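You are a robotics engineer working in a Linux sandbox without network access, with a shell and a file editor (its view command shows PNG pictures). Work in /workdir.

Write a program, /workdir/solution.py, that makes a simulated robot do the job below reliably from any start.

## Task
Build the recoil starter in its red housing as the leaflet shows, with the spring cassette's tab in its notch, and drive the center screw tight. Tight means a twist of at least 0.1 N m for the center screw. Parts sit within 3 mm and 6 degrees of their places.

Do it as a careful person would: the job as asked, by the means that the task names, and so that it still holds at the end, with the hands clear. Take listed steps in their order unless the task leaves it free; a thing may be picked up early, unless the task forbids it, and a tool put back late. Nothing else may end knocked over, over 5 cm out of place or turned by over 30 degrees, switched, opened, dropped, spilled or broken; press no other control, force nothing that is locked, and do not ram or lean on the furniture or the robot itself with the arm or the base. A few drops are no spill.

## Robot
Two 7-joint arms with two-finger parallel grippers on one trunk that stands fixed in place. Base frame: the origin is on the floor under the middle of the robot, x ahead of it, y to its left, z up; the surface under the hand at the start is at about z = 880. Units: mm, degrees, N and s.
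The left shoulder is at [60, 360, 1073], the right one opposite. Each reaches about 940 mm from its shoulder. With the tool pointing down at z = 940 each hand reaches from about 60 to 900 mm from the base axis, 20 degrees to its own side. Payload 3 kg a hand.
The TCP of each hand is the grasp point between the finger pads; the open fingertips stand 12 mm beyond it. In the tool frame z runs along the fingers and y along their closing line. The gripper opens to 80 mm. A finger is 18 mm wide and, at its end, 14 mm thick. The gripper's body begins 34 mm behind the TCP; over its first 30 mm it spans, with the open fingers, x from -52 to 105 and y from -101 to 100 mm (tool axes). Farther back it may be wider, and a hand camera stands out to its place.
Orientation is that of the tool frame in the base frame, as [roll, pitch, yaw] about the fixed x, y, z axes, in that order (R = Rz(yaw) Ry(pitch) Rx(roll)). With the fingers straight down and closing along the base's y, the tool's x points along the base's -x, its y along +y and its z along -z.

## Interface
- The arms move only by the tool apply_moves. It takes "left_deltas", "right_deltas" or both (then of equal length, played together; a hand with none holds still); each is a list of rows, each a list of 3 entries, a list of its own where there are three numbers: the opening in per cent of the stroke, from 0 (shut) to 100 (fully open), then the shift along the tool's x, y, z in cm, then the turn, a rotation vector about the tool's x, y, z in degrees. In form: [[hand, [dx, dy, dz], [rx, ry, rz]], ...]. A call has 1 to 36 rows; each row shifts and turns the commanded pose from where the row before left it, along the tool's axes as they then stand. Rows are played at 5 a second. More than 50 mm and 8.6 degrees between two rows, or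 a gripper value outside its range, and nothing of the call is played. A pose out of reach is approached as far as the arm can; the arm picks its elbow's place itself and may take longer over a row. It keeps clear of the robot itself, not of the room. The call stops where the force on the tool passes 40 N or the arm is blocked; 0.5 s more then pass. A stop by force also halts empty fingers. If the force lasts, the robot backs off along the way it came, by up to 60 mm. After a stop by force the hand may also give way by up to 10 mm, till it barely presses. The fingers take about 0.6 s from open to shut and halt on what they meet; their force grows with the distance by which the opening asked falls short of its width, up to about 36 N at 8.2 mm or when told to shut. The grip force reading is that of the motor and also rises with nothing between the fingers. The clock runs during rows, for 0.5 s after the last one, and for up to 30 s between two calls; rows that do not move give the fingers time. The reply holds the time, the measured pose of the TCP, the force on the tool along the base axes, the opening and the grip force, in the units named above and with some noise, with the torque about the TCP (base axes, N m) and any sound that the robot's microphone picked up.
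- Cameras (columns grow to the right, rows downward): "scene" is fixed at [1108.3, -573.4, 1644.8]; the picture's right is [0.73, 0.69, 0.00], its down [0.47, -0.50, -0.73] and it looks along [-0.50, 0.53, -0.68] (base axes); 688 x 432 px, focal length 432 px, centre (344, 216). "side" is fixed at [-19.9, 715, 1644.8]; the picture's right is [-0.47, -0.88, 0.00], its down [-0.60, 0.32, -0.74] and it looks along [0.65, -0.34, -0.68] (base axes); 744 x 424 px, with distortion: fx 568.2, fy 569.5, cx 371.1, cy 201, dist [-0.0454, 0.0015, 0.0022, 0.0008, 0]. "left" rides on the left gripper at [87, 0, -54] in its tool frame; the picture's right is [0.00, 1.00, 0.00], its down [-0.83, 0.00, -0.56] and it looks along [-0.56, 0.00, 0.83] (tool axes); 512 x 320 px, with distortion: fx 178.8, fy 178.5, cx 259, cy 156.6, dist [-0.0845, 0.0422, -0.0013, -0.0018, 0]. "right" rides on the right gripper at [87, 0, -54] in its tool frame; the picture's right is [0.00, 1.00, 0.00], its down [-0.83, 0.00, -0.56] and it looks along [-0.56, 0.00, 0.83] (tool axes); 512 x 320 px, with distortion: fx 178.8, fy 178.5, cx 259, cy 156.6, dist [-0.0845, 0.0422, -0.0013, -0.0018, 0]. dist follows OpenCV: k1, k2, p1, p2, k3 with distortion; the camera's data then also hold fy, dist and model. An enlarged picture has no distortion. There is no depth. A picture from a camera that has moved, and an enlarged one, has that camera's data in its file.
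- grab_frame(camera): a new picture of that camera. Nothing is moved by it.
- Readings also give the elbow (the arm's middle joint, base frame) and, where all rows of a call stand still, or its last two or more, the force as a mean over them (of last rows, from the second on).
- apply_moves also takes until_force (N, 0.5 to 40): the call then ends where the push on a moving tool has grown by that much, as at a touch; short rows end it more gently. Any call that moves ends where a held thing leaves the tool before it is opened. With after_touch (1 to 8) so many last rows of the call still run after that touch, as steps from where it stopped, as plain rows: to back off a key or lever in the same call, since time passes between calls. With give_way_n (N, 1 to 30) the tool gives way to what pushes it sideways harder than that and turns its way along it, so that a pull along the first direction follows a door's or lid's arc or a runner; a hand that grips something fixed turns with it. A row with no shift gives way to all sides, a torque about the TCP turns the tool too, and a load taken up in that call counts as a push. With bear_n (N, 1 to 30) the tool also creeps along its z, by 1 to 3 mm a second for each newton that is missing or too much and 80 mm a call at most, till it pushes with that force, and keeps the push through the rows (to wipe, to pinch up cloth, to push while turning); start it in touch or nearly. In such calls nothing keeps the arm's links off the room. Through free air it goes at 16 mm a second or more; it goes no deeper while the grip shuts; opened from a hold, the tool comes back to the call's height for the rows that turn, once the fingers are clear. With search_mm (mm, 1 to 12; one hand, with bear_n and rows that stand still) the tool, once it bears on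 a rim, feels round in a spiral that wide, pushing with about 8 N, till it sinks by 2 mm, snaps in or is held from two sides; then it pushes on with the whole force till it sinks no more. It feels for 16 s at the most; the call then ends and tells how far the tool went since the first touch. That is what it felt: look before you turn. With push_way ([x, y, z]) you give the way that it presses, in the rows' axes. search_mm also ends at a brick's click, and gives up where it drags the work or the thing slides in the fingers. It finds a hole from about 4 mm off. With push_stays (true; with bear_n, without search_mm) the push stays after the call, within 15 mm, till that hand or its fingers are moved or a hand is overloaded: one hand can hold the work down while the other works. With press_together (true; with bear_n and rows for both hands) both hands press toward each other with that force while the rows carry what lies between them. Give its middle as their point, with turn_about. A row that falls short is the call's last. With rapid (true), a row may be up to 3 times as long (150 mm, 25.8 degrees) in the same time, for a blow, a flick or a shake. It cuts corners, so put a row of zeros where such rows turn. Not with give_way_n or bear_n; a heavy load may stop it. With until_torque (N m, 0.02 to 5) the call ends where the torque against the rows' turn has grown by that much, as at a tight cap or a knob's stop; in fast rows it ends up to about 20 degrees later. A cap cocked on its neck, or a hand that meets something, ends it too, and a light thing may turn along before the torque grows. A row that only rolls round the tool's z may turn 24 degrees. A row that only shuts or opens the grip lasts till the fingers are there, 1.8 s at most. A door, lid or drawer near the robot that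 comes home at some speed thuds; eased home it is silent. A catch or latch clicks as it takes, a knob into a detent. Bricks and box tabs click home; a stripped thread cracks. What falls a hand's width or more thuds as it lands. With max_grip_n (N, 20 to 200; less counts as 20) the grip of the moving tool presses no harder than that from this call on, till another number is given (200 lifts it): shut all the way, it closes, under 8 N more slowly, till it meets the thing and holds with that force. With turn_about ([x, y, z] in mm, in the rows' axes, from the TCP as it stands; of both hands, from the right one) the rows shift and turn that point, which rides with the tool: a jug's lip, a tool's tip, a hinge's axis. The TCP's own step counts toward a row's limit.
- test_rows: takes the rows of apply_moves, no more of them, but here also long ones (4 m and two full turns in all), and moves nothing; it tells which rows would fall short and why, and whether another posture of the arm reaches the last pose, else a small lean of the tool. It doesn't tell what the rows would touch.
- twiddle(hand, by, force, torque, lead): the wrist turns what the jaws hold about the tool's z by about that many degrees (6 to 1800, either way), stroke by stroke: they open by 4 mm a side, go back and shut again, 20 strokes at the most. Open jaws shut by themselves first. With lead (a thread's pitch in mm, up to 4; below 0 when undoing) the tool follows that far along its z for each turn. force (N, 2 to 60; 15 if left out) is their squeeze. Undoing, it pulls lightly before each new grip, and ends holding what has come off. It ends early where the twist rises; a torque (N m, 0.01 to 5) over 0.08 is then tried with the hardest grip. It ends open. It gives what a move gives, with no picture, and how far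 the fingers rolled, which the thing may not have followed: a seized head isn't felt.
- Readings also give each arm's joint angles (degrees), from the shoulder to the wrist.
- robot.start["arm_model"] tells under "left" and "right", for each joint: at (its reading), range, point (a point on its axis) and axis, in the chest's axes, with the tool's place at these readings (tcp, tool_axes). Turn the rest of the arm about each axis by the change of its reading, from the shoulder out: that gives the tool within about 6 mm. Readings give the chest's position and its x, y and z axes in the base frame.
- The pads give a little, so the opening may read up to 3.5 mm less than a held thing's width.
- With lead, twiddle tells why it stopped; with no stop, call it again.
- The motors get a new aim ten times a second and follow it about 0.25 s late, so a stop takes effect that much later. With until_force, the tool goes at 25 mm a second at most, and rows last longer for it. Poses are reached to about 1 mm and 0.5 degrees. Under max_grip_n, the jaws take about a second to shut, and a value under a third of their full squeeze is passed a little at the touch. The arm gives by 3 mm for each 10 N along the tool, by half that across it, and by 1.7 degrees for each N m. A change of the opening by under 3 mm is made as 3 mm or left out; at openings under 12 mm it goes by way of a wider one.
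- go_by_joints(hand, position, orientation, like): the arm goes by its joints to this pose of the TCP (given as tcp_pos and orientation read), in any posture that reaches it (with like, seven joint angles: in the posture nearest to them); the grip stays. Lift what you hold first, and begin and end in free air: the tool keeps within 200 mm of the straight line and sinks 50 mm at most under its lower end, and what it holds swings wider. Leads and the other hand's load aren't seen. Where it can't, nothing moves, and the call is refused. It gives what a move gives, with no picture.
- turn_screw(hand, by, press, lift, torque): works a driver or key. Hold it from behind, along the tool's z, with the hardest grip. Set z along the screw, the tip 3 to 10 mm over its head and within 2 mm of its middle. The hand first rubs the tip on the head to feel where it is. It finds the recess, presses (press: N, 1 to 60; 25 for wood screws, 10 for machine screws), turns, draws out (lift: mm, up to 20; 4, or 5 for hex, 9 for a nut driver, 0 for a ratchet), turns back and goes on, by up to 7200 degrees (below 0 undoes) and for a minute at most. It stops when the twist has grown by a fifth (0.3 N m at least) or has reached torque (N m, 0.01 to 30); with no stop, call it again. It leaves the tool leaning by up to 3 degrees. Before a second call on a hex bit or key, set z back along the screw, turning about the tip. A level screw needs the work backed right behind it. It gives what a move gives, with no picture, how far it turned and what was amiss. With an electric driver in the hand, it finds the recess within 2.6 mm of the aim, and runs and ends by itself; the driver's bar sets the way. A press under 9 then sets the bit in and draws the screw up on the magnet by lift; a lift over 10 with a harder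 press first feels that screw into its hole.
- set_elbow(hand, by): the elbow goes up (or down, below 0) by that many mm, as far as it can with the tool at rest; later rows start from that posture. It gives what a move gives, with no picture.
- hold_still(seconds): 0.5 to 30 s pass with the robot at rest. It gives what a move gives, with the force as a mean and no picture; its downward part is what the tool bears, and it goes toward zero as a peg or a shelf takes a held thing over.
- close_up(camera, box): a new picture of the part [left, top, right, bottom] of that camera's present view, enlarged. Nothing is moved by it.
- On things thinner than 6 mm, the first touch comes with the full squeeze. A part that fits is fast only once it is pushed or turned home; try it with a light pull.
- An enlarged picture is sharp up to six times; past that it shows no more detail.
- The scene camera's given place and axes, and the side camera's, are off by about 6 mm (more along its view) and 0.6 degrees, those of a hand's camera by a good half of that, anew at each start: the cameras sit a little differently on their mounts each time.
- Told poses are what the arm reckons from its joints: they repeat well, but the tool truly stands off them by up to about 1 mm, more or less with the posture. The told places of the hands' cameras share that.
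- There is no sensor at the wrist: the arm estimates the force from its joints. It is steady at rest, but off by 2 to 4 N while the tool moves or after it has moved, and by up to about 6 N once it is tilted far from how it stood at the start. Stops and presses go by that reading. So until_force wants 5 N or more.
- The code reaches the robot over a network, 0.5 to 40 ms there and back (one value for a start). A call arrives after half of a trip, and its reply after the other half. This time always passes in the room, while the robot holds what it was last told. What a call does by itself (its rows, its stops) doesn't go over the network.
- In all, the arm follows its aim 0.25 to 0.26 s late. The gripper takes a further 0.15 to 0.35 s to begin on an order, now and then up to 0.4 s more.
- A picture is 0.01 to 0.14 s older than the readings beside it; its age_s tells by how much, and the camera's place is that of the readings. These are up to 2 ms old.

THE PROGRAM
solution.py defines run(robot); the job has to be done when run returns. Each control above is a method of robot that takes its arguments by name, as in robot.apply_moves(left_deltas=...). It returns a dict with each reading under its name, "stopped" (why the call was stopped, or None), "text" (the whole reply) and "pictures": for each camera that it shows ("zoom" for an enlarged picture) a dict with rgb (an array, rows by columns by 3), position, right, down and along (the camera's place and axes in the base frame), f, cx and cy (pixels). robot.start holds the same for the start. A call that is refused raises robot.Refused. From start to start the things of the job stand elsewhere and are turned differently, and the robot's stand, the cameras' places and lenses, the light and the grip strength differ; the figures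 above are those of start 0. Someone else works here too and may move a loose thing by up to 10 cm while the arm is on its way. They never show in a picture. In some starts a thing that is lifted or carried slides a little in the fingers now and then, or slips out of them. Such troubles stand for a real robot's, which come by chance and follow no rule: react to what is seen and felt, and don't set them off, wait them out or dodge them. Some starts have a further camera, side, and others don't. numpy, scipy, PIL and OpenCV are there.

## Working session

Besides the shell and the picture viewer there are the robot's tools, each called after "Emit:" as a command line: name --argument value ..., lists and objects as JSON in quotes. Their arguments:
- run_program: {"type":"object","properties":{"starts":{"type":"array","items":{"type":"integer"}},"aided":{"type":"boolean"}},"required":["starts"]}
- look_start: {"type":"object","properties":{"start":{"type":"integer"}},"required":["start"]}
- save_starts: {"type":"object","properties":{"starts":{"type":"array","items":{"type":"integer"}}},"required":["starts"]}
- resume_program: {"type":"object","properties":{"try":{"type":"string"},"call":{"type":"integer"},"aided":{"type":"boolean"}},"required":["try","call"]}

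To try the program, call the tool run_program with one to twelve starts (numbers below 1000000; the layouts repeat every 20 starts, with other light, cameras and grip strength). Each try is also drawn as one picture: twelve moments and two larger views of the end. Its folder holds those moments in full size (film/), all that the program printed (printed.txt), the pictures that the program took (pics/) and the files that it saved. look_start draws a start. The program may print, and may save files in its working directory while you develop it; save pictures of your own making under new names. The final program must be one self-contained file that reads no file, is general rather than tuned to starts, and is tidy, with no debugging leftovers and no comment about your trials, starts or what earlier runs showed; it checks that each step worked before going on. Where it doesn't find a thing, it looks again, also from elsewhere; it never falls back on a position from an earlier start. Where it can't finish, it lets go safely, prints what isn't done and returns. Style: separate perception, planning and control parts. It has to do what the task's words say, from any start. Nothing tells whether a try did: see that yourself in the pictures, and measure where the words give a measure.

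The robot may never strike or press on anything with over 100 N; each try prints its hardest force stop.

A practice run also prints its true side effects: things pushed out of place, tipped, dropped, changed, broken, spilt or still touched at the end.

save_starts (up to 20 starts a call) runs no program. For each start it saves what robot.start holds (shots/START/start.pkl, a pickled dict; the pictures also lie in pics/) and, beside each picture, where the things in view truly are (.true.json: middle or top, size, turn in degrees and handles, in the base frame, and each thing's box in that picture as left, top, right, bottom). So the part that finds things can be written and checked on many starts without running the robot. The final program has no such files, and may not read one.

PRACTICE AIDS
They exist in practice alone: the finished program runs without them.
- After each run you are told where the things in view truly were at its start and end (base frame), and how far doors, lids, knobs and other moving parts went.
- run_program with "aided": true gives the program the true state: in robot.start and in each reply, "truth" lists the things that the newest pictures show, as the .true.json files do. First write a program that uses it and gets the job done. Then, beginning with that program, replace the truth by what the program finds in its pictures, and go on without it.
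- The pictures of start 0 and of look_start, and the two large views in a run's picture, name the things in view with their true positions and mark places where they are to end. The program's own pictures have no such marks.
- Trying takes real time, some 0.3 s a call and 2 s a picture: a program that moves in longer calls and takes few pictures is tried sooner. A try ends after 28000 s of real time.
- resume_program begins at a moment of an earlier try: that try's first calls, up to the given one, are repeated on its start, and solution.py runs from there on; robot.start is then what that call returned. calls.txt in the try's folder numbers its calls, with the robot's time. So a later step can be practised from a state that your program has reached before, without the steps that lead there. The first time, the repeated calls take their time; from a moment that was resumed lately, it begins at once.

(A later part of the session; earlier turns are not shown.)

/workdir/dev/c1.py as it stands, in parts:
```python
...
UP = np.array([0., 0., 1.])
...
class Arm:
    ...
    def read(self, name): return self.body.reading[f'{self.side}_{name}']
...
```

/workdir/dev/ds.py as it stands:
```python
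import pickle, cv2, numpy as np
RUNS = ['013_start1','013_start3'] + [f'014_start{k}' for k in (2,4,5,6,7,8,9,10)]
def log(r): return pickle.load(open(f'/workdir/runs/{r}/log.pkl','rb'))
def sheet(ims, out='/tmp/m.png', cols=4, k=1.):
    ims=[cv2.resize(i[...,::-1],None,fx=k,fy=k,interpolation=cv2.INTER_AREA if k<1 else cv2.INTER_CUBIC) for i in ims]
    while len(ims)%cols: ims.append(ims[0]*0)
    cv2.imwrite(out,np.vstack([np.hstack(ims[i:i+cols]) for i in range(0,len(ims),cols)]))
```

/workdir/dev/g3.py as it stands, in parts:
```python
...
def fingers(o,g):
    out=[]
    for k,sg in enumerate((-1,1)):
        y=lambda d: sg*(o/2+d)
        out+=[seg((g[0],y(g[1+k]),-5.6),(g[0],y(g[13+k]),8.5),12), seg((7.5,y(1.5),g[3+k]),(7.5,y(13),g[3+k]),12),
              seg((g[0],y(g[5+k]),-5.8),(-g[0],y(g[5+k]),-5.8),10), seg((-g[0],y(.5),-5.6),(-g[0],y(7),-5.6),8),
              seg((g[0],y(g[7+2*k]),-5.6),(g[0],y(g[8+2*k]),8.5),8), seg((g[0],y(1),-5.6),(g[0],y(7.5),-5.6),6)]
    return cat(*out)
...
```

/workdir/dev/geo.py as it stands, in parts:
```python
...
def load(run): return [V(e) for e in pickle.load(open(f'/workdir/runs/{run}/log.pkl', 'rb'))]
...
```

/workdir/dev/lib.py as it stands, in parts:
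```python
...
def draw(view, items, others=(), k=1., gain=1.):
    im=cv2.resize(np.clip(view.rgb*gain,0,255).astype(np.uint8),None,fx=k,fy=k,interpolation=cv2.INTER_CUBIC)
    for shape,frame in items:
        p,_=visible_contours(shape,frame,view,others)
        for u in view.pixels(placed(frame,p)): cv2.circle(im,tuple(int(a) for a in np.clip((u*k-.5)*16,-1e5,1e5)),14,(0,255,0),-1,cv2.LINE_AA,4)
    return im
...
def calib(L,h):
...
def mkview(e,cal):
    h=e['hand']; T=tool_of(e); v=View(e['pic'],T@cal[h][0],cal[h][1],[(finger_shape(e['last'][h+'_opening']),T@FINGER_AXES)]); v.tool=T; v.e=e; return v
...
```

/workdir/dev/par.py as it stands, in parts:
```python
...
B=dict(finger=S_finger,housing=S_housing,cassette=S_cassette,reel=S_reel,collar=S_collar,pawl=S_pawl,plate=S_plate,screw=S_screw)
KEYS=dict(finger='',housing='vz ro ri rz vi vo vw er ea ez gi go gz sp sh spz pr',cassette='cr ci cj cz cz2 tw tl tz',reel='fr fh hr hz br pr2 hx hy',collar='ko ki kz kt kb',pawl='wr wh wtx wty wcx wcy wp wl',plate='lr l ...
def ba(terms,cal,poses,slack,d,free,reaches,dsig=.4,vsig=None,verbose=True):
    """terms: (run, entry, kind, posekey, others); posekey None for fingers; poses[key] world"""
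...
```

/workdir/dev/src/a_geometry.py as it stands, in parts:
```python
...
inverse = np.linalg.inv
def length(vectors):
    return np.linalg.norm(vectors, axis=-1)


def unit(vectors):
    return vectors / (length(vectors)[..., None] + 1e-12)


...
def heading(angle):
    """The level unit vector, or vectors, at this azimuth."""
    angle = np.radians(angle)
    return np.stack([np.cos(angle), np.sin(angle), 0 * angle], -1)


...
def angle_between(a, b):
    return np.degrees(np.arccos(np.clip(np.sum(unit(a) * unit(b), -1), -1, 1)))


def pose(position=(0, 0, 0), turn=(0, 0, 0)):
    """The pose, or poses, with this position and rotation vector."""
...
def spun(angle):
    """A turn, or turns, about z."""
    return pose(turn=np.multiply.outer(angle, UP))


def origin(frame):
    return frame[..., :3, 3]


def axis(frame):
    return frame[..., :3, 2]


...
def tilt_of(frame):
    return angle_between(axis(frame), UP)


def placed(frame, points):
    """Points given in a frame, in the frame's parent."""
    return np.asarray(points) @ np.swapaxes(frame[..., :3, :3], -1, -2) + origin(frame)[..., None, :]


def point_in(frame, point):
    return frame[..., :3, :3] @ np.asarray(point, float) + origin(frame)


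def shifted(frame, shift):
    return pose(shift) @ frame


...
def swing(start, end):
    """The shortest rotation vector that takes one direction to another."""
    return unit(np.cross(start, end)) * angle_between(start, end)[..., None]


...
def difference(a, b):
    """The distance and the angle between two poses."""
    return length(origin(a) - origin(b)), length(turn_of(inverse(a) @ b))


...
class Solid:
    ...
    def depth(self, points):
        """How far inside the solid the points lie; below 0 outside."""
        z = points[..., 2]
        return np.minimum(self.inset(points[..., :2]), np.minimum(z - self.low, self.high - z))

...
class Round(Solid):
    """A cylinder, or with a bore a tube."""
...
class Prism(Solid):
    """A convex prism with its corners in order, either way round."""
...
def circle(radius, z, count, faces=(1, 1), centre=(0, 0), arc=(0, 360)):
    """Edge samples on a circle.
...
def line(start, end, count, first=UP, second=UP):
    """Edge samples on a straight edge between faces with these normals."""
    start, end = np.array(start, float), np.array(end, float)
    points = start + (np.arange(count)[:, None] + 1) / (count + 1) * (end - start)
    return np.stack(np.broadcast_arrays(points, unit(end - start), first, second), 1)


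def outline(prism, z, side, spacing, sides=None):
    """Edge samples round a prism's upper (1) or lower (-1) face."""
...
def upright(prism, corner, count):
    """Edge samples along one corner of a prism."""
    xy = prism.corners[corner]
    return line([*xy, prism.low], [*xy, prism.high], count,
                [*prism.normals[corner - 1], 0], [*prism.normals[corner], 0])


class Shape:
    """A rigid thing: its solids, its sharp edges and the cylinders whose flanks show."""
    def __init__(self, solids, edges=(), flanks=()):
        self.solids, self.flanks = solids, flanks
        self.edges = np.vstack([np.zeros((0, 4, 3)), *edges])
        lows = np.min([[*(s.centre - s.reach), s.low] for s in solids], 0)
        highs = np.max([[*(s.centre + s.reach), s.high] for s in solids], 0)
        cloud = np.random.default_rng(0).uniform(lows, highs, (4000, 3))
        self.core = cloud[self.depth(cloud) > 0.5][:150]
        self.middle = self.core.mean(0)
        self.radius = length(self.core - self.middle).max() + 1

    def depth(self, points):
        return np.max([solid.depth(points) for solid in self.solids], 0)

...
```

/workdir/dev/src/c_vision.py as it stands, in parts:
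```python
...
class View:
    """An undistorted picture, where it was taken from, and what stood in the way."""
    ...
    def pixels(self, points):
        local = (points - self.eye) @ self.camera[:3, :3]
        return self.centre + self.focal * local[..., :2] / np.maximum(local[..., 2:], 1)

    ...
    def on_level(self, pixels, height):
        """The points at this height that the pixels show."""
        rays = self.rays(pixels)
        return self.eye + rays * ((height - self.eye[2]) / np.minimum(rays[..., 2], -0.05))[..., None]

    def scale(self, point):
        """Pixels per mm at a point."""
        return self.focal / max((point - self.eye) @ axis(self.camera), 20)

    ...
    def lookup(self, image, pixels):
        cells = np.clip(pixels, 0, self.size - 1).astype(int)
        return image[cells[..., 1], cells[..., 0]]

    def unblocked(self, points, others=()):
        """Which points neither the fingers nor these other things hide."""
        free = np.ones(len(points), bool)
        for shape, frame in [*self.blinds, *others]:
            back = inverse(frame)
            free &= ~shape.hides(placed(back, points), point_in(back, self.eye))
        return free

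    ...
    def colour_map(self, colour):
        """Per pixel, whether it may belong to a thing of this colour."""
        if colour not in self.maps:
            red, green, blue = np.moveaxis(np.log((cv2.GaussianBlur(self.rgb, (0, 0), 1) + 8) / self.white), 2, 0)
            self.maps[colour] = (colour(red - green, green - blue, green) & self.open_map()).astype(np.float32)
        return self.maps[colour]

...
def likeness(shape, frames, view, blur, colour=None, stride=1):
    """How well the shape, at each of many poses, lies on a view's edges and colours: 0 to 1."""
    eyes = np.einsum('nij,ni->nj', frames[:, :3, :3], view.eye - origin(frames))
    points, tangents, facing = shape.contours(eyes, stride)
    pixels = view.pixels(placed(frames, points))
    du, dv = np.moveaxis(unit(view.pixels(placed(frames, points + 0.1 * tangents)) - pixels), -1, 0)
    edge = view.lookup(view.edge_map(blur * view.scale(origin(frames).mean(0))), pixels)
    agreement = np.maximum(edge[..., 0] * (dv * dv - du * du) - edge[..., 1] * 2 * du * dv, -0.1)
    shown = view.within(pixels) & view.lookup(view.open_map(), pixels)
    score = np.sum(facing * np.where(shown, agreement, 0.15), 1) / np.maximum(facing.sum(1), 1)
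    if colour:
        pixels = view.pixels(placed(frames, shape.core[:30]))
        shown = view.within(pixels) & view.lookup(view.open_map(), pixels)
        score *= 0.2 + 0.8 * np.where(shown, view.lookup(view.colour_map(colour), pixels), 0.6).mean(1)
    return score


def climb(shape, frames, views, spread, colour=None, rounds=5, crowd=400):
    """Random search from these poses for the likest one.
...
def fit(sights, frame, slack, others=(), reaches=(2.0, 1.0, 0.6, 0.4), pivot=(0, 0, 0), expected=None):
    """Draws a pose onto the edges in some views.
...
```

```bash
cd /workdir; cat > dev/src/b_models.py <<'E'


# ---------------------------------------------------------------------------
# Models of the hand and of the parts
# ---------------------------------------------------------------------------

FINGERTIP = 12.0
FULL_OPENING = 80.0
FINGER_AXES = pose(turn=np.full(3, 120 / np.sqrt(3)))  # has its z along the tool's x


def finger_shape(opening):
    """Both fingers at an opening, as the hand camera sees them, in FINGER_AXES."""
    solids, edges = [], []
    for side in (-1, 1):
        def at(x, outward, z):
            return side * (opening / 2 + outward), z, x

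        for corners in ([(0, -5.3), (0, 9.8), (14.2, 9.8), (14.2, -5.3)], [(8.2, -5.3), (15, -5.3), (36, -34), (20, -34)]):
            solids.append(Prism([at(0, *corner)[:2] for corner in corners], -8.6, 8.6))
        for start, end, count in (((8.7, 9.39, -5.37), (8.7, 9.39, 8), 12),
                                  ((8.7, 14.32, -5.37), (8.7, 14.28, 8), 8),
                                  ((8.7, 2, 9.67), (8.7, 13, 9.89), 10),
                                  ((8.7, 1.5, -5.37), (8.7, 7.5, -5.37), 6),
                                  ((8.7, 8.01, -5.37), (-8.7, 8.01, -5.37), 10),
                                  ((-8.7, 1, -5.39), (-8.7, 7, -5.47), 8)):
            edges.append(line(at(*start), at(*end), count))
    return Shape(solids, edges)


def lattice(*values):
    return np.array(list(itertools.product(*values)), float)


def finger_points(opening):
    """Points all over both fingers, in the tool frame."""
    one = np.vstack([lattice((-8.7, -4.4, 0, 4.4, 8.7), (0, 7, 14), (-5, 0, 5, 10)),
                     lattice((-7, -3.5, 0, 3.5, 7), (0, 6, 12), (FINGERTIP,)),
                     lattice((-10, 0, 10), (11, 24), (-15,)), lattice((-11, 0, 11), (18, 34), (-28,))]) + Y * opening / 2
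    return np.vstack([one, one * [1, -1, 1]])


PALM_POINTS = np.vstack([lattice(np.linspace(-52, 52, 7), np.linspace(-100, 100, 11), (-34,)),
                         lattice((70, 88, 105), (-30, 0, 30), (-40,)),
                         lattice((-55, 0, 55), (-100, -50, 0, 50, 100), (-64,)),
                         lattice((-60, 0, 60), (-60, 0, 60), (-110, -160, -210))])


def housing_shape():
    """The origin is under the post, on the board; the notch faces -x."""
    post = Round(7.9, 5, 47)
    ears = [(angle, heading(angle)[:2] * 81.9) for angle in (0, 120, 240)]
    pull = Prism((heading(60) * [[80], [113], [113], [80]] + heading(150) * [[-35], [-35], [35], [35]])[:, :2], 0, 30)
    solids = [Round(74.9, 0, 5), Round(74.9, 5, 33.9, 71.2), Round(32.5, 5, 8.85, 28.6), post, Round(5, 46, 51.8), pull]
    edges = [circle(74.9, 33.9, 60), circle(71.2, 33.9, 60, (-1, 1)), circle(4.3, 52.15, 16), circle(3.05, 52.15, 12, (-1, 1)),
             circle(28.56, 8.85, 24, (-1, 1), arc=(-165, 165)), circle(32.5, 8.85, 24, arc=(-165, 165))]
    for angle, centre in ears:
        solids += [Round(9.9, 30, 33.75, centre=centre), Round(3.5, 0, 38, centre=centre)]
        edges.append(circle(9.9, 33.75, 14, centre=centre, arc=(angle - 100, angle + 100)))
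    for angle in range(0, 360, 15):
        edges += [line(*(heading(angle + side) * [[41.96], [64.91]] + 5.45 * UP), 2) for side in (-3.24, 3.24)]
        edges += [circle(radius, 5.45, 1, (0, 1), arc=(angle - 1, angle + 1)) for radius in (41.96, 64.91)]
    return Shape(solids, edges, [(post, 8)])


def cassette_shape():
    """The tab points along -x."""
    case, tab = Round(27.9, 0, 9.4, 8.6), box((-37.7, -26), (-4.55, 4.55), (0, 8.8))
    edges = [circle(27.87, 9.7, 40), circle(27.87, 0, 30, (1, -1)), circle(25.16, 10.1, 50, (0, 1)),
             circle(10.07, 10.1, 20, (0, 1)), outline(tab, 8.8, 1, 1.2, (0, 2, 3)), upright(tab, 0, 3), upright(tab, 3, 3)]
    return Shape([case, tab], edges, [(case, 4)])


PAWL_HOLE = np.array([8.16, 18.92])


def reel_shape():
    solids = [Round(57.9, 0, 13.3, 8.3), Round(28.9, 13.3, 22.75, 8.3)]
    edges = [circle(57.9, 13.3, 80), circle(28.9, 22.75, 40), circle(8.32, 22.75, 20, (-1, 1))]
    return Shape(solids, edges + [circle(3.64, 22.75, 20, (-1, 1), side * PAWL_HOLE) for side in (-1, 1)])


def collar_shape():
    tube = Round(11.44, 0, 9.3, 8.59)
    edges = [circle(10.94, 9.67, 32), circle(9.13, 9.67, 28, (-1, 1)), circle(11.44, 0.3, 32, (1, -1)), circle(8.59, 0.3, 24, (-1, -1))]
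    return Shape([tube], edges, [(tube, 6)])


def pawl_shape():
    """The origin is where the pin leaves the body; the blade points along x."""
    heel, pin = Round(4.6, 0, 9.05), Round(3.5, -6.75, 0)
    blade = Prism([(0, -4.6), (24.95, -4.35), (19, 3.5), (0, 4.6)], 0, 9.05)
    edges = [circle(3.5, -6.75, 14, (1, -1)), upright(blade, 1, 6), upright(blade, 2, 4)]
    for z, side in ((0, -1), (9.05, 1)):
        edges += [circle(4.6, z, 10, (1, side), arc=(90, 270)), outline(blade, z, side, 1.9, (0, 1, 2))]
    return Shape([heel, blade, pin], edges, [(heel, 6), (pin, 6)])


def plate_shape():
    hub = Round(12.9, 2.3, 10.6, 3.9)
    edges = [circle(26.9, 2, 60), circle(26.9, 0, 30, (0, -1)), circle(12.9, 10.9, 36), circle(3.95, 10.9, 16, (-1, 1))]
    return Shape([Round(26.9, 0, 2), hub], edges, [(hub, 4)])


def screw_shape():
    """The origin is at the tip."""
    head, shank = Round(5.38, 13.7, 17.3), Round(3, 0, 13.7)
    edges = [circle(4.39, 17.8, 24), circle(5.38, 13.7, 24, (1, -1)), circle(3, 0.4, 14, (1, -1))]
    return Shape([head, shank], edges, [(head, 4), (shank, 10)])


def driver_shape():
    """The origin is at the tip; z runs up the shaft."""
    pieces = [(Round(2.85, 4, 13), 10), (Round(2.85, 13, 100), 20), (Round(12.2, 106, 125), 8),
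              (Round(14.7, 138, 146), 2), (Round(15.8, 156, 194), 14)]
    solids = [solid for solid, _ in pieces] + [Round(12.4, 125, 203)]
    edges = [circle(1, 0.6, 6, (1, -1)), circle(2.85, 13, 8, (1, 0)), circle(12.5, 125, 20, (1, 0)), circle(15.9, 190, 24, (1, 0))]
    return Shape(solids, edges, pieces)


# Colours are judged against the fingers' white, by the logarithms of red over
# green, of green over blue and of green itself.

def red(redness, yellowness, lightness):
    return redness > 0.45


def green(redness, yellowness, lightness):
    return (redness < -0.15) & (yellowness > 0.12)


def yellow(redness, yellowness, lightness):
    return (yellowness > 0.55) & (redness < 0.5)


def grey(redness, yellowness, lightness):
    return (np.abs(redness) < 0.13) & (np.abs(yellowness) < 0.16)


def black(redness, yellowness, lightness):
    return grey(redness, yellowness, lightness) & (lightness < -0.55)


def silver(redness, yellowness, lightness):
    return grey(redness, yellowness, lightness) & (lightness > -0.6)


def ivory(redness, yellowness, lightness):
    return (redness > -0.03) & (redness < 0.16) & (yellowness > -0.02) & (yellowness < 0.22) & (lightness > -0.75)


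def steel_blue(redness, yellowness, lightness):
    return (redness < 0.02) & (redness > -0.2) & (yellowness < -0.03)


def handle_colours(*tones):
    return green(*tones) | grey(*tones)


@dataclass
class Jaw:
    """A way to pinch a part: the point between the pads, the closing direction and the width.

    Without a direction, any across the part's axis will do.
    """
    point: tuple
    direction: tuple
    width: float


@dataclass(eq=False)
class Part:
    """A kind of thing, and what the program knows about it."""
    name: str
    shape: Shape
    colour: object
    cue: object                    # the colour by which it is spotted from afar
    period: float                  # it is the same after this turn about z; 0 if it is round
    jaws: list = field(default_factory=list)
    rests: list = field(default_factory=list)  # its own directions that may point up when it lies about
    entry: float = 0.0             # how far it slides in its fit before it is seated
    sunk: float = None             # up to this height it is hidden when it stands in a hole


HOUSING = Part('housing', housing_shape(), red, red, 360, rests=[UP])
CASSETTE = Part('spring cassette', cassette_shape(), steel_blue, steel_blue, 360,
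                [Jaw((0, 0, 7.5), None, 56)], [UP, -UP], 47)
REEL = Part('rope reel', reel_shape(), black, black, 180, [Jaw((0, 0, 19), None, 57.5)], [UP, -UP], 37)
COLLAR = Part('friction collar', collar_shape(), ivory, ivory, 0, [Jaw((0, 0, 6.5), None, 22.5)], [UP, X], 14)
PAWL = Part('pawl', pawl_shape(), yellow, yellow, 360,
            [Jaw((10.2, -2.1, 6), heading(-10), 30), Jaw((0, 0, -4.5), None, 7)], [UP, Y, -Y, -UP], 8, 0)
PLATE = Part('friction plate', plate_shape(), yellow, yellow, 0, [Jaw((0, 0, 7.5), None, 25.5)], [UP, -UP], 4)
SCREW = Part('center screw', screw_shape(), silver, silver, 0,
             [Jaw((0, 0, 15.3), None, 10.5), Jaw((0, 0, 4), None, 6)], [UP, X + 0.17 * UP, -UP], 8, 9)
DRIVER = Part('screwdriver', driver_shape(), handle_colours, green, 0, [Jaw((0, 0, 165), None, 32)], [X + 0.05 * UP])
E
cat > /tmp/t.py <<'E'
exec(open('/workdir/dev/lib.py').read()); exec(open('dev/par.py').read())
C={}
for r in RUNS:
    L=log(r); C[r]={h:calib(L,h) for h in('left','right')}
pickle.dump(C,open('dev/cal.pkl','wb'))
d=dict(a=2.85,b=12.2,c=14.7,e=15.8,bit=13,n=125,nr=12.5,k=190,kr=15.9,t=.6,a2=2.85)
def S_driver(d):
    pieces = [(Round(d['a'], 4, 13), 10), (Round(d['a2'], 13, 100), 20), (Round(d['b'], 106, 124), 8),(Round(d['c'], 138, 146), 2), (Round(d['e'], 156, 194), 14)]
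    solids = [Round(s.radius-.5,s.low,s.high) for s, _ in pieces] + [Round(12, 125, 203)]
    return Shape(solids,[circle(1, d['t'], 6, (1, -1)), circle(d['a2'], d['bit'], 8, (1, 0)), circle(d['nr'], d['n'], 20, (1, 0)), circle(d['kr'], d['k'], 24, (1, 0))],pieces)
B['driver']=S_driver; KEYS['driver']=' '.join(d); terms=[];poses={};slack={}
for r in RUNS:
    for i,e in enumerate(log(r)):
        if e['tag']=='finger': terms.append((r,e,'finger',None,[]))
        if e['tag'] in('driver high','driver before','driver tip') or i in(20,22):
            poses[r]=pose([694,-348,895],-87*X); slack[r]=[3,3,3,2,2,0]; terms.append((r,e,'driver',r,[]))
ba(terms,C,poses,slack,d,[],[5,4,3,2,2],vsig=.2)
V,off=ba(terms,C,poses,slack,d,[k for k in d if k!='t'],[3,3,2,2,1.5,1,1,.7],vsig=.2,dsig=.5)
for r in poses: print(origin(poses[r]),axis(poses[r])*100)
I=[i for i,t in enumerate(terms) if t[0]=='014_start9' and t[2]=='driver'][1:]
sheet([draw(V[i],[(S_driver(d),poses[terms[i][3]])]) for i in I],'/tmp/m.png',4,.95)
E
time python3 /tmp/t.py
```

```text
{'finger': np.float64(0.56), 'driver': np.float64(0.57)} {}
{'finger': np.float64(0.52), 'driver': np.float64(0.49)} {'a': 2.93, 'b': 12.52, 'c': 15.3, 'e': 16.1, 'bit': 14.75, 'n': 125.58, 'nr': 12.11, 'k': 191.34, 'kr': 15.92, 'a2': 2.29}
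[ 692.19 -347.71  896.95] [ 0.42 99.7   7.78]
[ 691.06 -345.83  896.28] [ 0.28 99.7   7.71]
[ 692.15 -349.45  897.54] [ 0.68 99.99  1.47]
[ 692.83 -346.8   895.94] [ 0.78 99.84  5.6 ]
[ 691.43 -347.7   896.1 ] [ 0.77 99.85  5.43]
[ 693.52 -348.39  895.54] [ 0.8  99.84  5.62]
[ 691.91 -347.76  895.66] [ 0.75 99.83  5.85]
[ 692.64 -349.01  894.88] [ 0.33 99.83  5.79]
[ 693.91 -348.47  896.08] [ 0.66 99.87  5.12]
[ 692.98 -348.78  895.65] [ 0.67 99.83  5.84]
real	0m11.325s
user	0m15.851s
sys	0m1.254s
```

View /tmp/m.png

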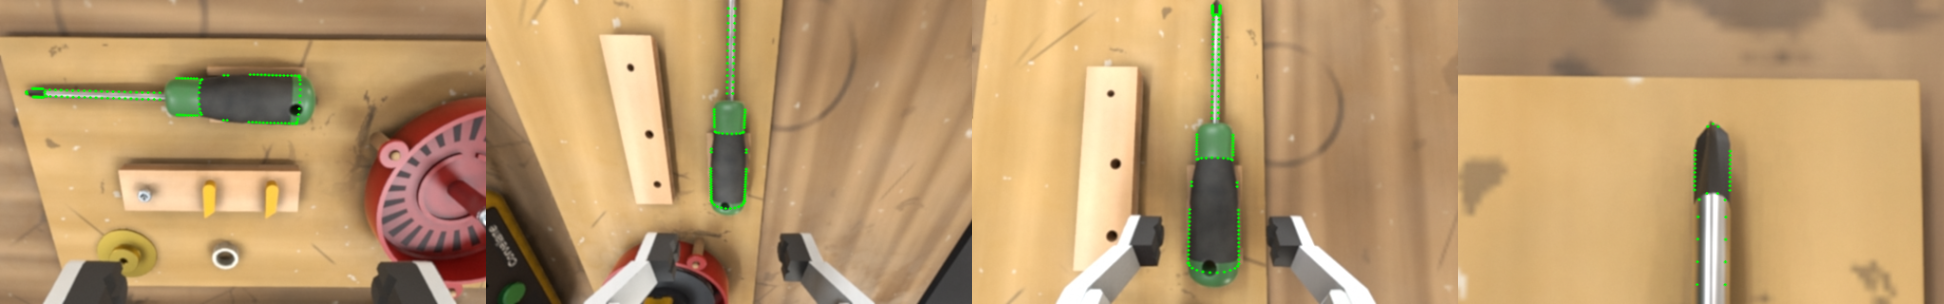

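```bash
cd /workdir; python3 - <<'E'
p='dev/src/a_geometry.py'; s=open(p).read()
s=s.replace("return unit(np.cross(start, end)) *","return unit(np.cross(start, end) + 1e-9 * X) *")
s=s.replace('''        cloud = np.random.default_rng(0).uniform(lows, highs, (4000, 3))
        self.core = cloud[self.depth(cloud) > 0.5][:150]
        self.middle = self.core.mean(0)
        self.radius = length(self.core - self.middle).max() + 1
''','''        cloud = np.random.default_rng(0).uniform(lows, highs, (20000, 3))
        depths = self.depth(cloud)
        self.core, self.hull = cloud[depths > 0.5][:30], cloud[(depths > -0.3) & (depths < 0.3)][:500]
        self.middle = (self.hull.min(0) + self.hull.max(0)) / 2
        self.radius = length(self.hull - self.middle).max()
''')
open(p,'w').write(s)
p='dev/src/b_models.py'; s=open(p).read()
a=s.index("    pieces = [(Round(2.85"); b=s.index("# Colours are judged")
s=s[:a]+'''    flanks = [(Round(2.9, 4, 14.7), 10), (Round(2.7, 14.7, 100), 16), (Round(12.5, 106, 124), 8),
              (Round(15.3, 138, 146), 2), (Round(16.1, 156, 194), 14)]
    solids = [Round(2.4, 0.8, 100), Round(11.8, 101, 205), Round(15.3, 140, 200)]
    edges = [circle(1, 0.6, 6, (1, -1)), circle(2.6, 14.75, 8, (1, 0)), circle(12.1, 125.6, 20, (1, 0)), circle(15.9, 191.3, 24, (1, 0))]
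    return Shape(solids, edges, flanks)


HOLE = Shape([Round(12, -12, 0)])


'''+s[b:]
a=s.index("@dataclass\nclass Jaw")
s=s[:a]+'''@dataclass
class Jaw:
    """A way to pinch a part.

    It has the point between the pads, the closing direction (None: any across
    the part's axis), the width, and how far the tool may lean from the axis.
    """
    point: tuple
    direction: tuple
    width: float
    lean: float = 180


@dataclass(eq=False)
class Part:
    """A kind of thing, and what the program knows about it."""
    name: str
    shape: Shape
    colour: object
    period: float        # it is the same after this turn about z; 0 if it is round
    rests: list          # its own directions that may point up when it lies about
    jaws: list = ()
    entry: float = 0     # how far it slides in its fit until it is seated
    sunk: float = None   # up to this height it is hidden when it stands in a hole
    mark: tuple = None   # colour, middle and radius of the patch by which it is spotted from afar

    def __post_init__(self):
        self.mark = self.mark or (self.colour, self.shape.middle, self.shape.radius)


HOUSING = Part('housing', housing_shape(), red, 360, [UP], mark=(red, (0, 0, 20), 75))
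CASSETTE = Part('spring cassette', cassette_shape(), steel_blue, 360, [UP, -UP], [Jaw((0, 0, 8), None, 56)], 47,
                mark=(steel_blue, (0, 0, 10), 25))
REEL = Part('rope reel', reel_shape(), black, 180, [UP], [Jaw((0, 0, 20.5), None, 57.8)], 37)
COLLAR = Part('friction collar', collar_shape(), ivory, 0, [UP, X], [Jaw((0, 0, 8), None, 22.9)], 14)
PAWL = Part('pawl', pawl_shape(), yellow, 360, [UP, Y, -Y, -UP],
            [Jaw((10.2, -2.1, 7), heading(-10), 30, 30), Jaw((14, 0, 4.5), UP, 9.1), Jaw((0, 0, -4.5), None, 7)], 8, 0,
            mark=(yellow, (9, 0, 4), 10))
PLATE = Part('friction plate', plate_shape(), yellow, 0, [UP, -UP], [Jaw((0, 0, 9), None, 25.8)], 4)
SCREW = Part('center screw', screw_shape(), silver, 0, [UP, X + 0.17 * UP, -UP],
             [Jaw((0, 0, 16), None, 10.8), Jaw((0, 0, 4), None, 6)], 8, 9, mark=(silver, (0, 0, 14), 6))
DRIVER = Part('screwdriver', driver_shape(), handle_colours, 0, [X + 0.05 * UP], [Jaw((0, 0, 168), None, 32.5)],
              mark=(green, (0, 0, 113), 12))
'''
open(p,'w').write(s)
p='dev/src/c_vision.py'; s=open(p).read()
s=s.replace("shape.core[:30]","shape.core")
s+='''

def calibrate(pictures, openings, told_mount):
    """A hand camera's true pose on the tool and its white, from pictures of the fingers."""
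    sights = [(finger_shape(opening), View(picture, told_mount)) for picture, opening in zip(pictures, openings)]
    frames = pose(lattice(*[np.arange(-12, 13)] * 3)) @ FINGER_AXES
    frame = frames[np.argmax(sum(likeness(shape, frames, view, 1, stride=2) for shape, view in sights))]
    found = fit(sights, frame, [5, 5, 5, 0.35, 0.35, 0.35], reaches=(1, 0.6, 0.4, 0.3, 0.3),
                pivot=point_in(inverse(frame), origin(told_mount)))
    view, backs = sights[-1][1], lattice(np.array([-1, 1]) * (openings[-1] / 2 + 11.8), range(-3, 8), (8.7,))
    white = np.median(view.lookup(view.rgb, view.pixels(placed(found.pose, backs))), 0) + 8
    return FINGER_AXES @ inverse(found.pose) @ told_mount, white, found.support


def patches(part, view, level):
    """The pixels about which the part's colour gathers at the part's size, strongest first."""
    colour, _, radius = part.mark
    size = radius * view.scale(view.on_level(view.size / 2, level))
    shrink = max(1.0, size / 6)
    image = cv2.resize(view.colour_map(colour), None, fx=1 / shrink, fy=1 / shrink, interpolation=cv2.INTER_AREA)
    size /= shrink
    mass = cv2.GaussianBlur(image, (0, 0), size * 0.6) - cv2.GaussianBlur(image, (0, 0), size * 1.6)
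    rows, columns = np.nonzero((mass > 0.07) & (mass >= cv2.dilate(mass, np.ones((int(size) * 2 + 1,) * 2))))
    order = np.argsort(-mass[rows, columns])
    return (np.column_stack([columns, rows])[order] + 0.5) * shrink


def resting(part, rest):
    """The part lying at the origin with this direction up, turned all ways; its mark is over the origin."""
    frame = pose(turn=swing(unit(rest), UP))
    frame = shifted(frame, -point_in(frame, part.mark[1]) * [1, 1, 0] - placed(frame, part.shape.hull)[:, 2].min() * UP)
    if part.period == 0 and abs(rest[2]) == 1:
        return frame[None]
    return spun(np.arange(0, 360, 5)) @ frame


def guess(part, view, level, others):
    """Poses at which a wide view may show the part, with their likeness, best first."""
    guesses = []
    for pixel in patches(part, view, level)[:10]:
        ray = view.on_level(pixel, np.linspace(level + 70, level, 36))
        support = ray[np.argmin(np.r_[view.unblocked(ray, others)[:-1], False])]
        best = []
        for rest in part.rests:
            frames = resting(part, rest)
            height = point_in(frames[0], part.mark[1])[2]
            frames = shifted(frames, view.on_level(pixel, support[2] + height) - height * UP)
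            stray = max(2.0, part.mark[2] / 12)
            best.append(climb(part.shape, frames, [view], [stray, stray, 4, 0, 0, 10], part.colour, 4, 300))
        guesses.append(max(best, key=lambda found: found[1]))
    return sorted(guesses, key=lambda found: -found[1])


def hidden_foot(part, frame):
    """The hole that an upright pawl or screw must be standing in."""
    return [(HOLE, frame @ pose(part.sunk * UP))] if part.sunk is not None and tilt_of(frame) < 10 else []


def refine(part, views, frame, others, slack, reaches=(2.0, 1.0, 0.6, 0.4)):
    """Fits a part that is near this pose; the slack is for shift, height, tilt and turn."""
    shift, height, tilt, turn = slack
    if tilt_of(frame) > 45:
        height, tilt = shift, max(tilt, turn)
    return fit([(part.shape, view) for view in views], frame, [shift, shift, height, tilt, tilt, turn * (part.period > 0)],
               [*others, *hidden_foot(part, frame)], reaches, part.shape.middle)


def identify(part, views, frame, others, depth=12.0):
    """The pose of a part that lies about there, however it lies, from close views."""
    mark = point_in(frame, part.mark[1])
    marks = mark + unit(mark - views[0].eye) * np.linspace(-depth, depth, 7)[:, None]
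    stray = max(2.0, part.mark[2] / 15)
    results = []
    for rest in part.rests:
        frames = resting(part, rest)
        frames = np.vstack([shifted(frames, point - point_in(frames[0], part.mark[1])) for point in marks])
        for tilt, handicap in ((0, 0.0), (12, 0.08)):
            start, score = climb(part.shape, frames, views, [stray, stray, stray, tilt, tilt, 10], part.colour, 6, 600)
            found = refine(part, views, start, others, (3, 3, tilt + 0.2, 5), (1.0, 0.6, 0.4))
            results.append((found.support + score - handicap, found))
    return max(results, key=lambda result: result[0])[1]
'''
open(p,'w').write(s)
E
cat > /tmp/t.py <<'E'
exec(open('/workdir/dev/lib.py').read()); import time
C=pickle.load(open('dev/cal.pkl','rb'))
HOME={CASSETTE:[pose([788,270.8,889],55*UP)],REEL:[pose([768,162,889],20*UP)],HOUSING:[pose([768,-20,889])],COLLAR:[pose([838,-210,889])],PAWL:[pose([761.5,-172,902]),pose([761.5,-220,902])],PLATE:[pose([840,-300,889])],SCREW:[pose([768,-270,893])],DRIVER:[pose([693,-348,896],-87*X)]}
for part,homes in HOME.items():
    t=time.time(); print(part.name,part.shape.radius.round(),len(part.shape.hull))
    for r in RUNS:
        L=log(r); e=L[6 if part in(CASSETTE,REEL) else 4 if part is HOUSING else 22]; v=mkview(e,C[r])
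        G=guess(part,v,889,[] if part is HOUSING else [(HOUSING.shape,HOME[HOUSING][0])])
        o=[]
        for T,s in G[:4]:
            H=min(homes,key=lambda H:length(point_in(H,part.shape.middle)-point_in(T,part.shape.middle))); d=length(point_in(H,part.shape.middle)-point_in(T,part.shape.middle))
            o.append('%.2f:%3.0f/%3.0f'%(s,d,angle_between(axis(T),axis(H)) if not part.period else difference(T,H)[1]))
        print('  ',' '.join(o),end=' |' if RUNS.index(r)%2==0 else '\n')
    print('   time',round((time.time()-t)/10,2))
E
OMP_NUM_THREADS=1 python3 /tmp/t.py
```

```text
spring cassette 33.0 500
   0.71:  8/180 0.31: 92/180 0.29:133/180 0.19:211/180 |   0.63:  8/180
   0.68:  7/180 0.34: 98/180 0.32:131/180 0.21:212/180 |   0.57:  8/  2
   0.57:  7/180 |   0.64:  8/180
   0.65:  9/180 |   0.73: 13/180 0.33:133/180 0.28: 83/180 0.21:213/180
   0.69:  5/180 0.31:133/180 0.30: 86/180 0.18:212/180 |   0.61:  2/  1
   time 0.16
rope reel 59.0 500
   0.78:  1/178 |   0.77:  2/  1
   0.74:  2/177 |   0.79:  2/  1
   0.75:  1/  0 |   0.73:  6/180
   0.76:  3/180 |   0.77:  3/180
   0.76:  2/179 |   0.77:  2/177
   time 0.07
housing 105.0 500
   0.18: 41/ 64 |   0.60: 32/119
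   0.50: 18/ 60 |   0.46: 20/ 60
   0.50: 31/105 |   0.49: 22/ 74
   0.57: 33/120 |   0.26: 37/ 62
   0.22: 37/ 68 |   0.59: 31/120
   time 0.1
friction collar 12.0 500
   0.69:  1/  0 0.34:176/ 90 0.28:158/ 90 0.24: 94/ 90 |   0.72:  5/  0 0.35:182/ 90 0.27:170/ 90 0.24:154/ 90
   0.66:  4/  0 0.37:185/ 90 0.30:155/ 90 0.28:163/ 90 |   0.64: 10/  0 0.36:182/ 90 0.28:152/ 90 0.26: 94/ 90
   0.65:  7/  0 0.34:183/ 90 0.27:154/ 90 0.18: 92/  0 |   0.62:  4/  0 0.37:183/ 90 0.29:159/ 90 0.27:151/ 90
   0.62: 10/  0 0.34:184/ 90 0.31:146/ 90 0.31:173/ 90 |   0.65:  7/  0 0.33:183/ 90 0.29: 92/ 90 0.25: 97/ 90
   0.64:  5/  0 0.37:183/ 90 0.30:153/ 90 0.27: 94/ 90 |   0.70:  4/  0 0.33:183/ 90 0.26:154/ 90 0.25:162/ 90
   time 0.28
pawl 17.0 500
   0.71:  2/  1 0.70:  3/  1 0.39:103/120 0.37:101/118 |   0.74:  7/  2 0.72:  8/  2 0.36: 95/180 0.34: 90/107
   0.72:  7/  2 0.71:  7/  3 0.38: 97/122 |   0.64:  6/  0 0.63: 11/  0 0.40:102/122 0.14: 65/180
   0.71:  7/  0 0.70:  7/  0 0.36:101/180 0.35: 99/113 |   0.69:  6/  1 0.65:  8/  1 0.38:104/119 0.37:102/102
   0.68:  9/  0 0.67:  5/  2 0.40:103/ 99 0.38:101/180 |   0.65:  9/  0 0.64:  5/  0 0.36:103/119 0.35:104/180
   0.69:  6/  2 0.66:  6/  0 0.36:103/180 0.35:103/ 95 |   0.73:  5/  1 0.71:  4/  0 0.39:100/115 0.36: 91/180
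   time 0.33
friction plate 28.0 500
   0.59:  5/180 0.15:143/180 0.14:102/  0 |   0.51:  8/180 0.16:150/  0 0.14: 98/180
   0.53: 10/180 0.15:150/  0 0.14: 99/180 |   0.50:  7/180 0.16:141/180 0.13:104/  0
   0.59:  7/  0 0.15:143/180 0.15:101/180 |   0.56:  7/  0 0.15: 97/180 0.14:143/180
   0.59: 12/  0 0.15:143/180 0.13:106/  0 |   0.66:  6/  0 0.14:145/  0 0.13:102/  0
   0.52:  4/180 0.15:142/180 0.13: 97/180 |   0.62:  5/  0 0.16:142/180 0.16:103/  0
   time 0.14
center screw 10.0 500
   0.45: 99/ 80 0.38: 95/ 80 0.37: 10/180 0.33: 91/ 80 |   0.40:  3/  0 0.36: 95/ 80 0.30: 97/180 0.29: 89/ 80
   0.38: 17/180 0.34:250/ 80 0.34: 91/ 80 0.33: 95/ 80 |   0.35: 10/  0 0.32: 90/ 80 0.32: 97/ 80 0.31: 88/ 80
   0.38: 99/ 80 0.36:  8/  0 0.32: 94/ 80 0.31: 86/ 80 |   0.38: 97/ 80 0.36: 17/180 0.33: 96/ 80 0.33: 74/ 80
   0.36: 16/180 0.33: 76/ 80 0.32: 99/ 80 0.31: 91/ 80 |   0.41:111/ 80 0.37: 17/  0 0.32:100/ 80 0.30:118/ 80
   0.38: 95/ 80 0.36: 12/  0 0.35: 94/ 80 0.35: 87/ 80 |   0.43: 12/  0 0.33: 94/ 80 0.32: 87/ 80 0.30: 96/ 80
   time 0.37
screwdriver 102.0 500
   0.64:  2/  1 0.31:101/174 |   0.66:  8/  0 0.34:106/174
   0.65:  8/  1 0.32:105/174 |   0.62:  1/  1 0.30:106/174
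   0.65:  7/  0 0.32:106/174 |   0.62: 10/  1 0.32:105/174
   0.64:  6/  1 0.31:106/174 |   0.64:  1/  0 0.30:101/174
   0.61:  5/  1 0.31:105/174 |   0.64:  2/  0 0.32:104/174
   time 0.08
```

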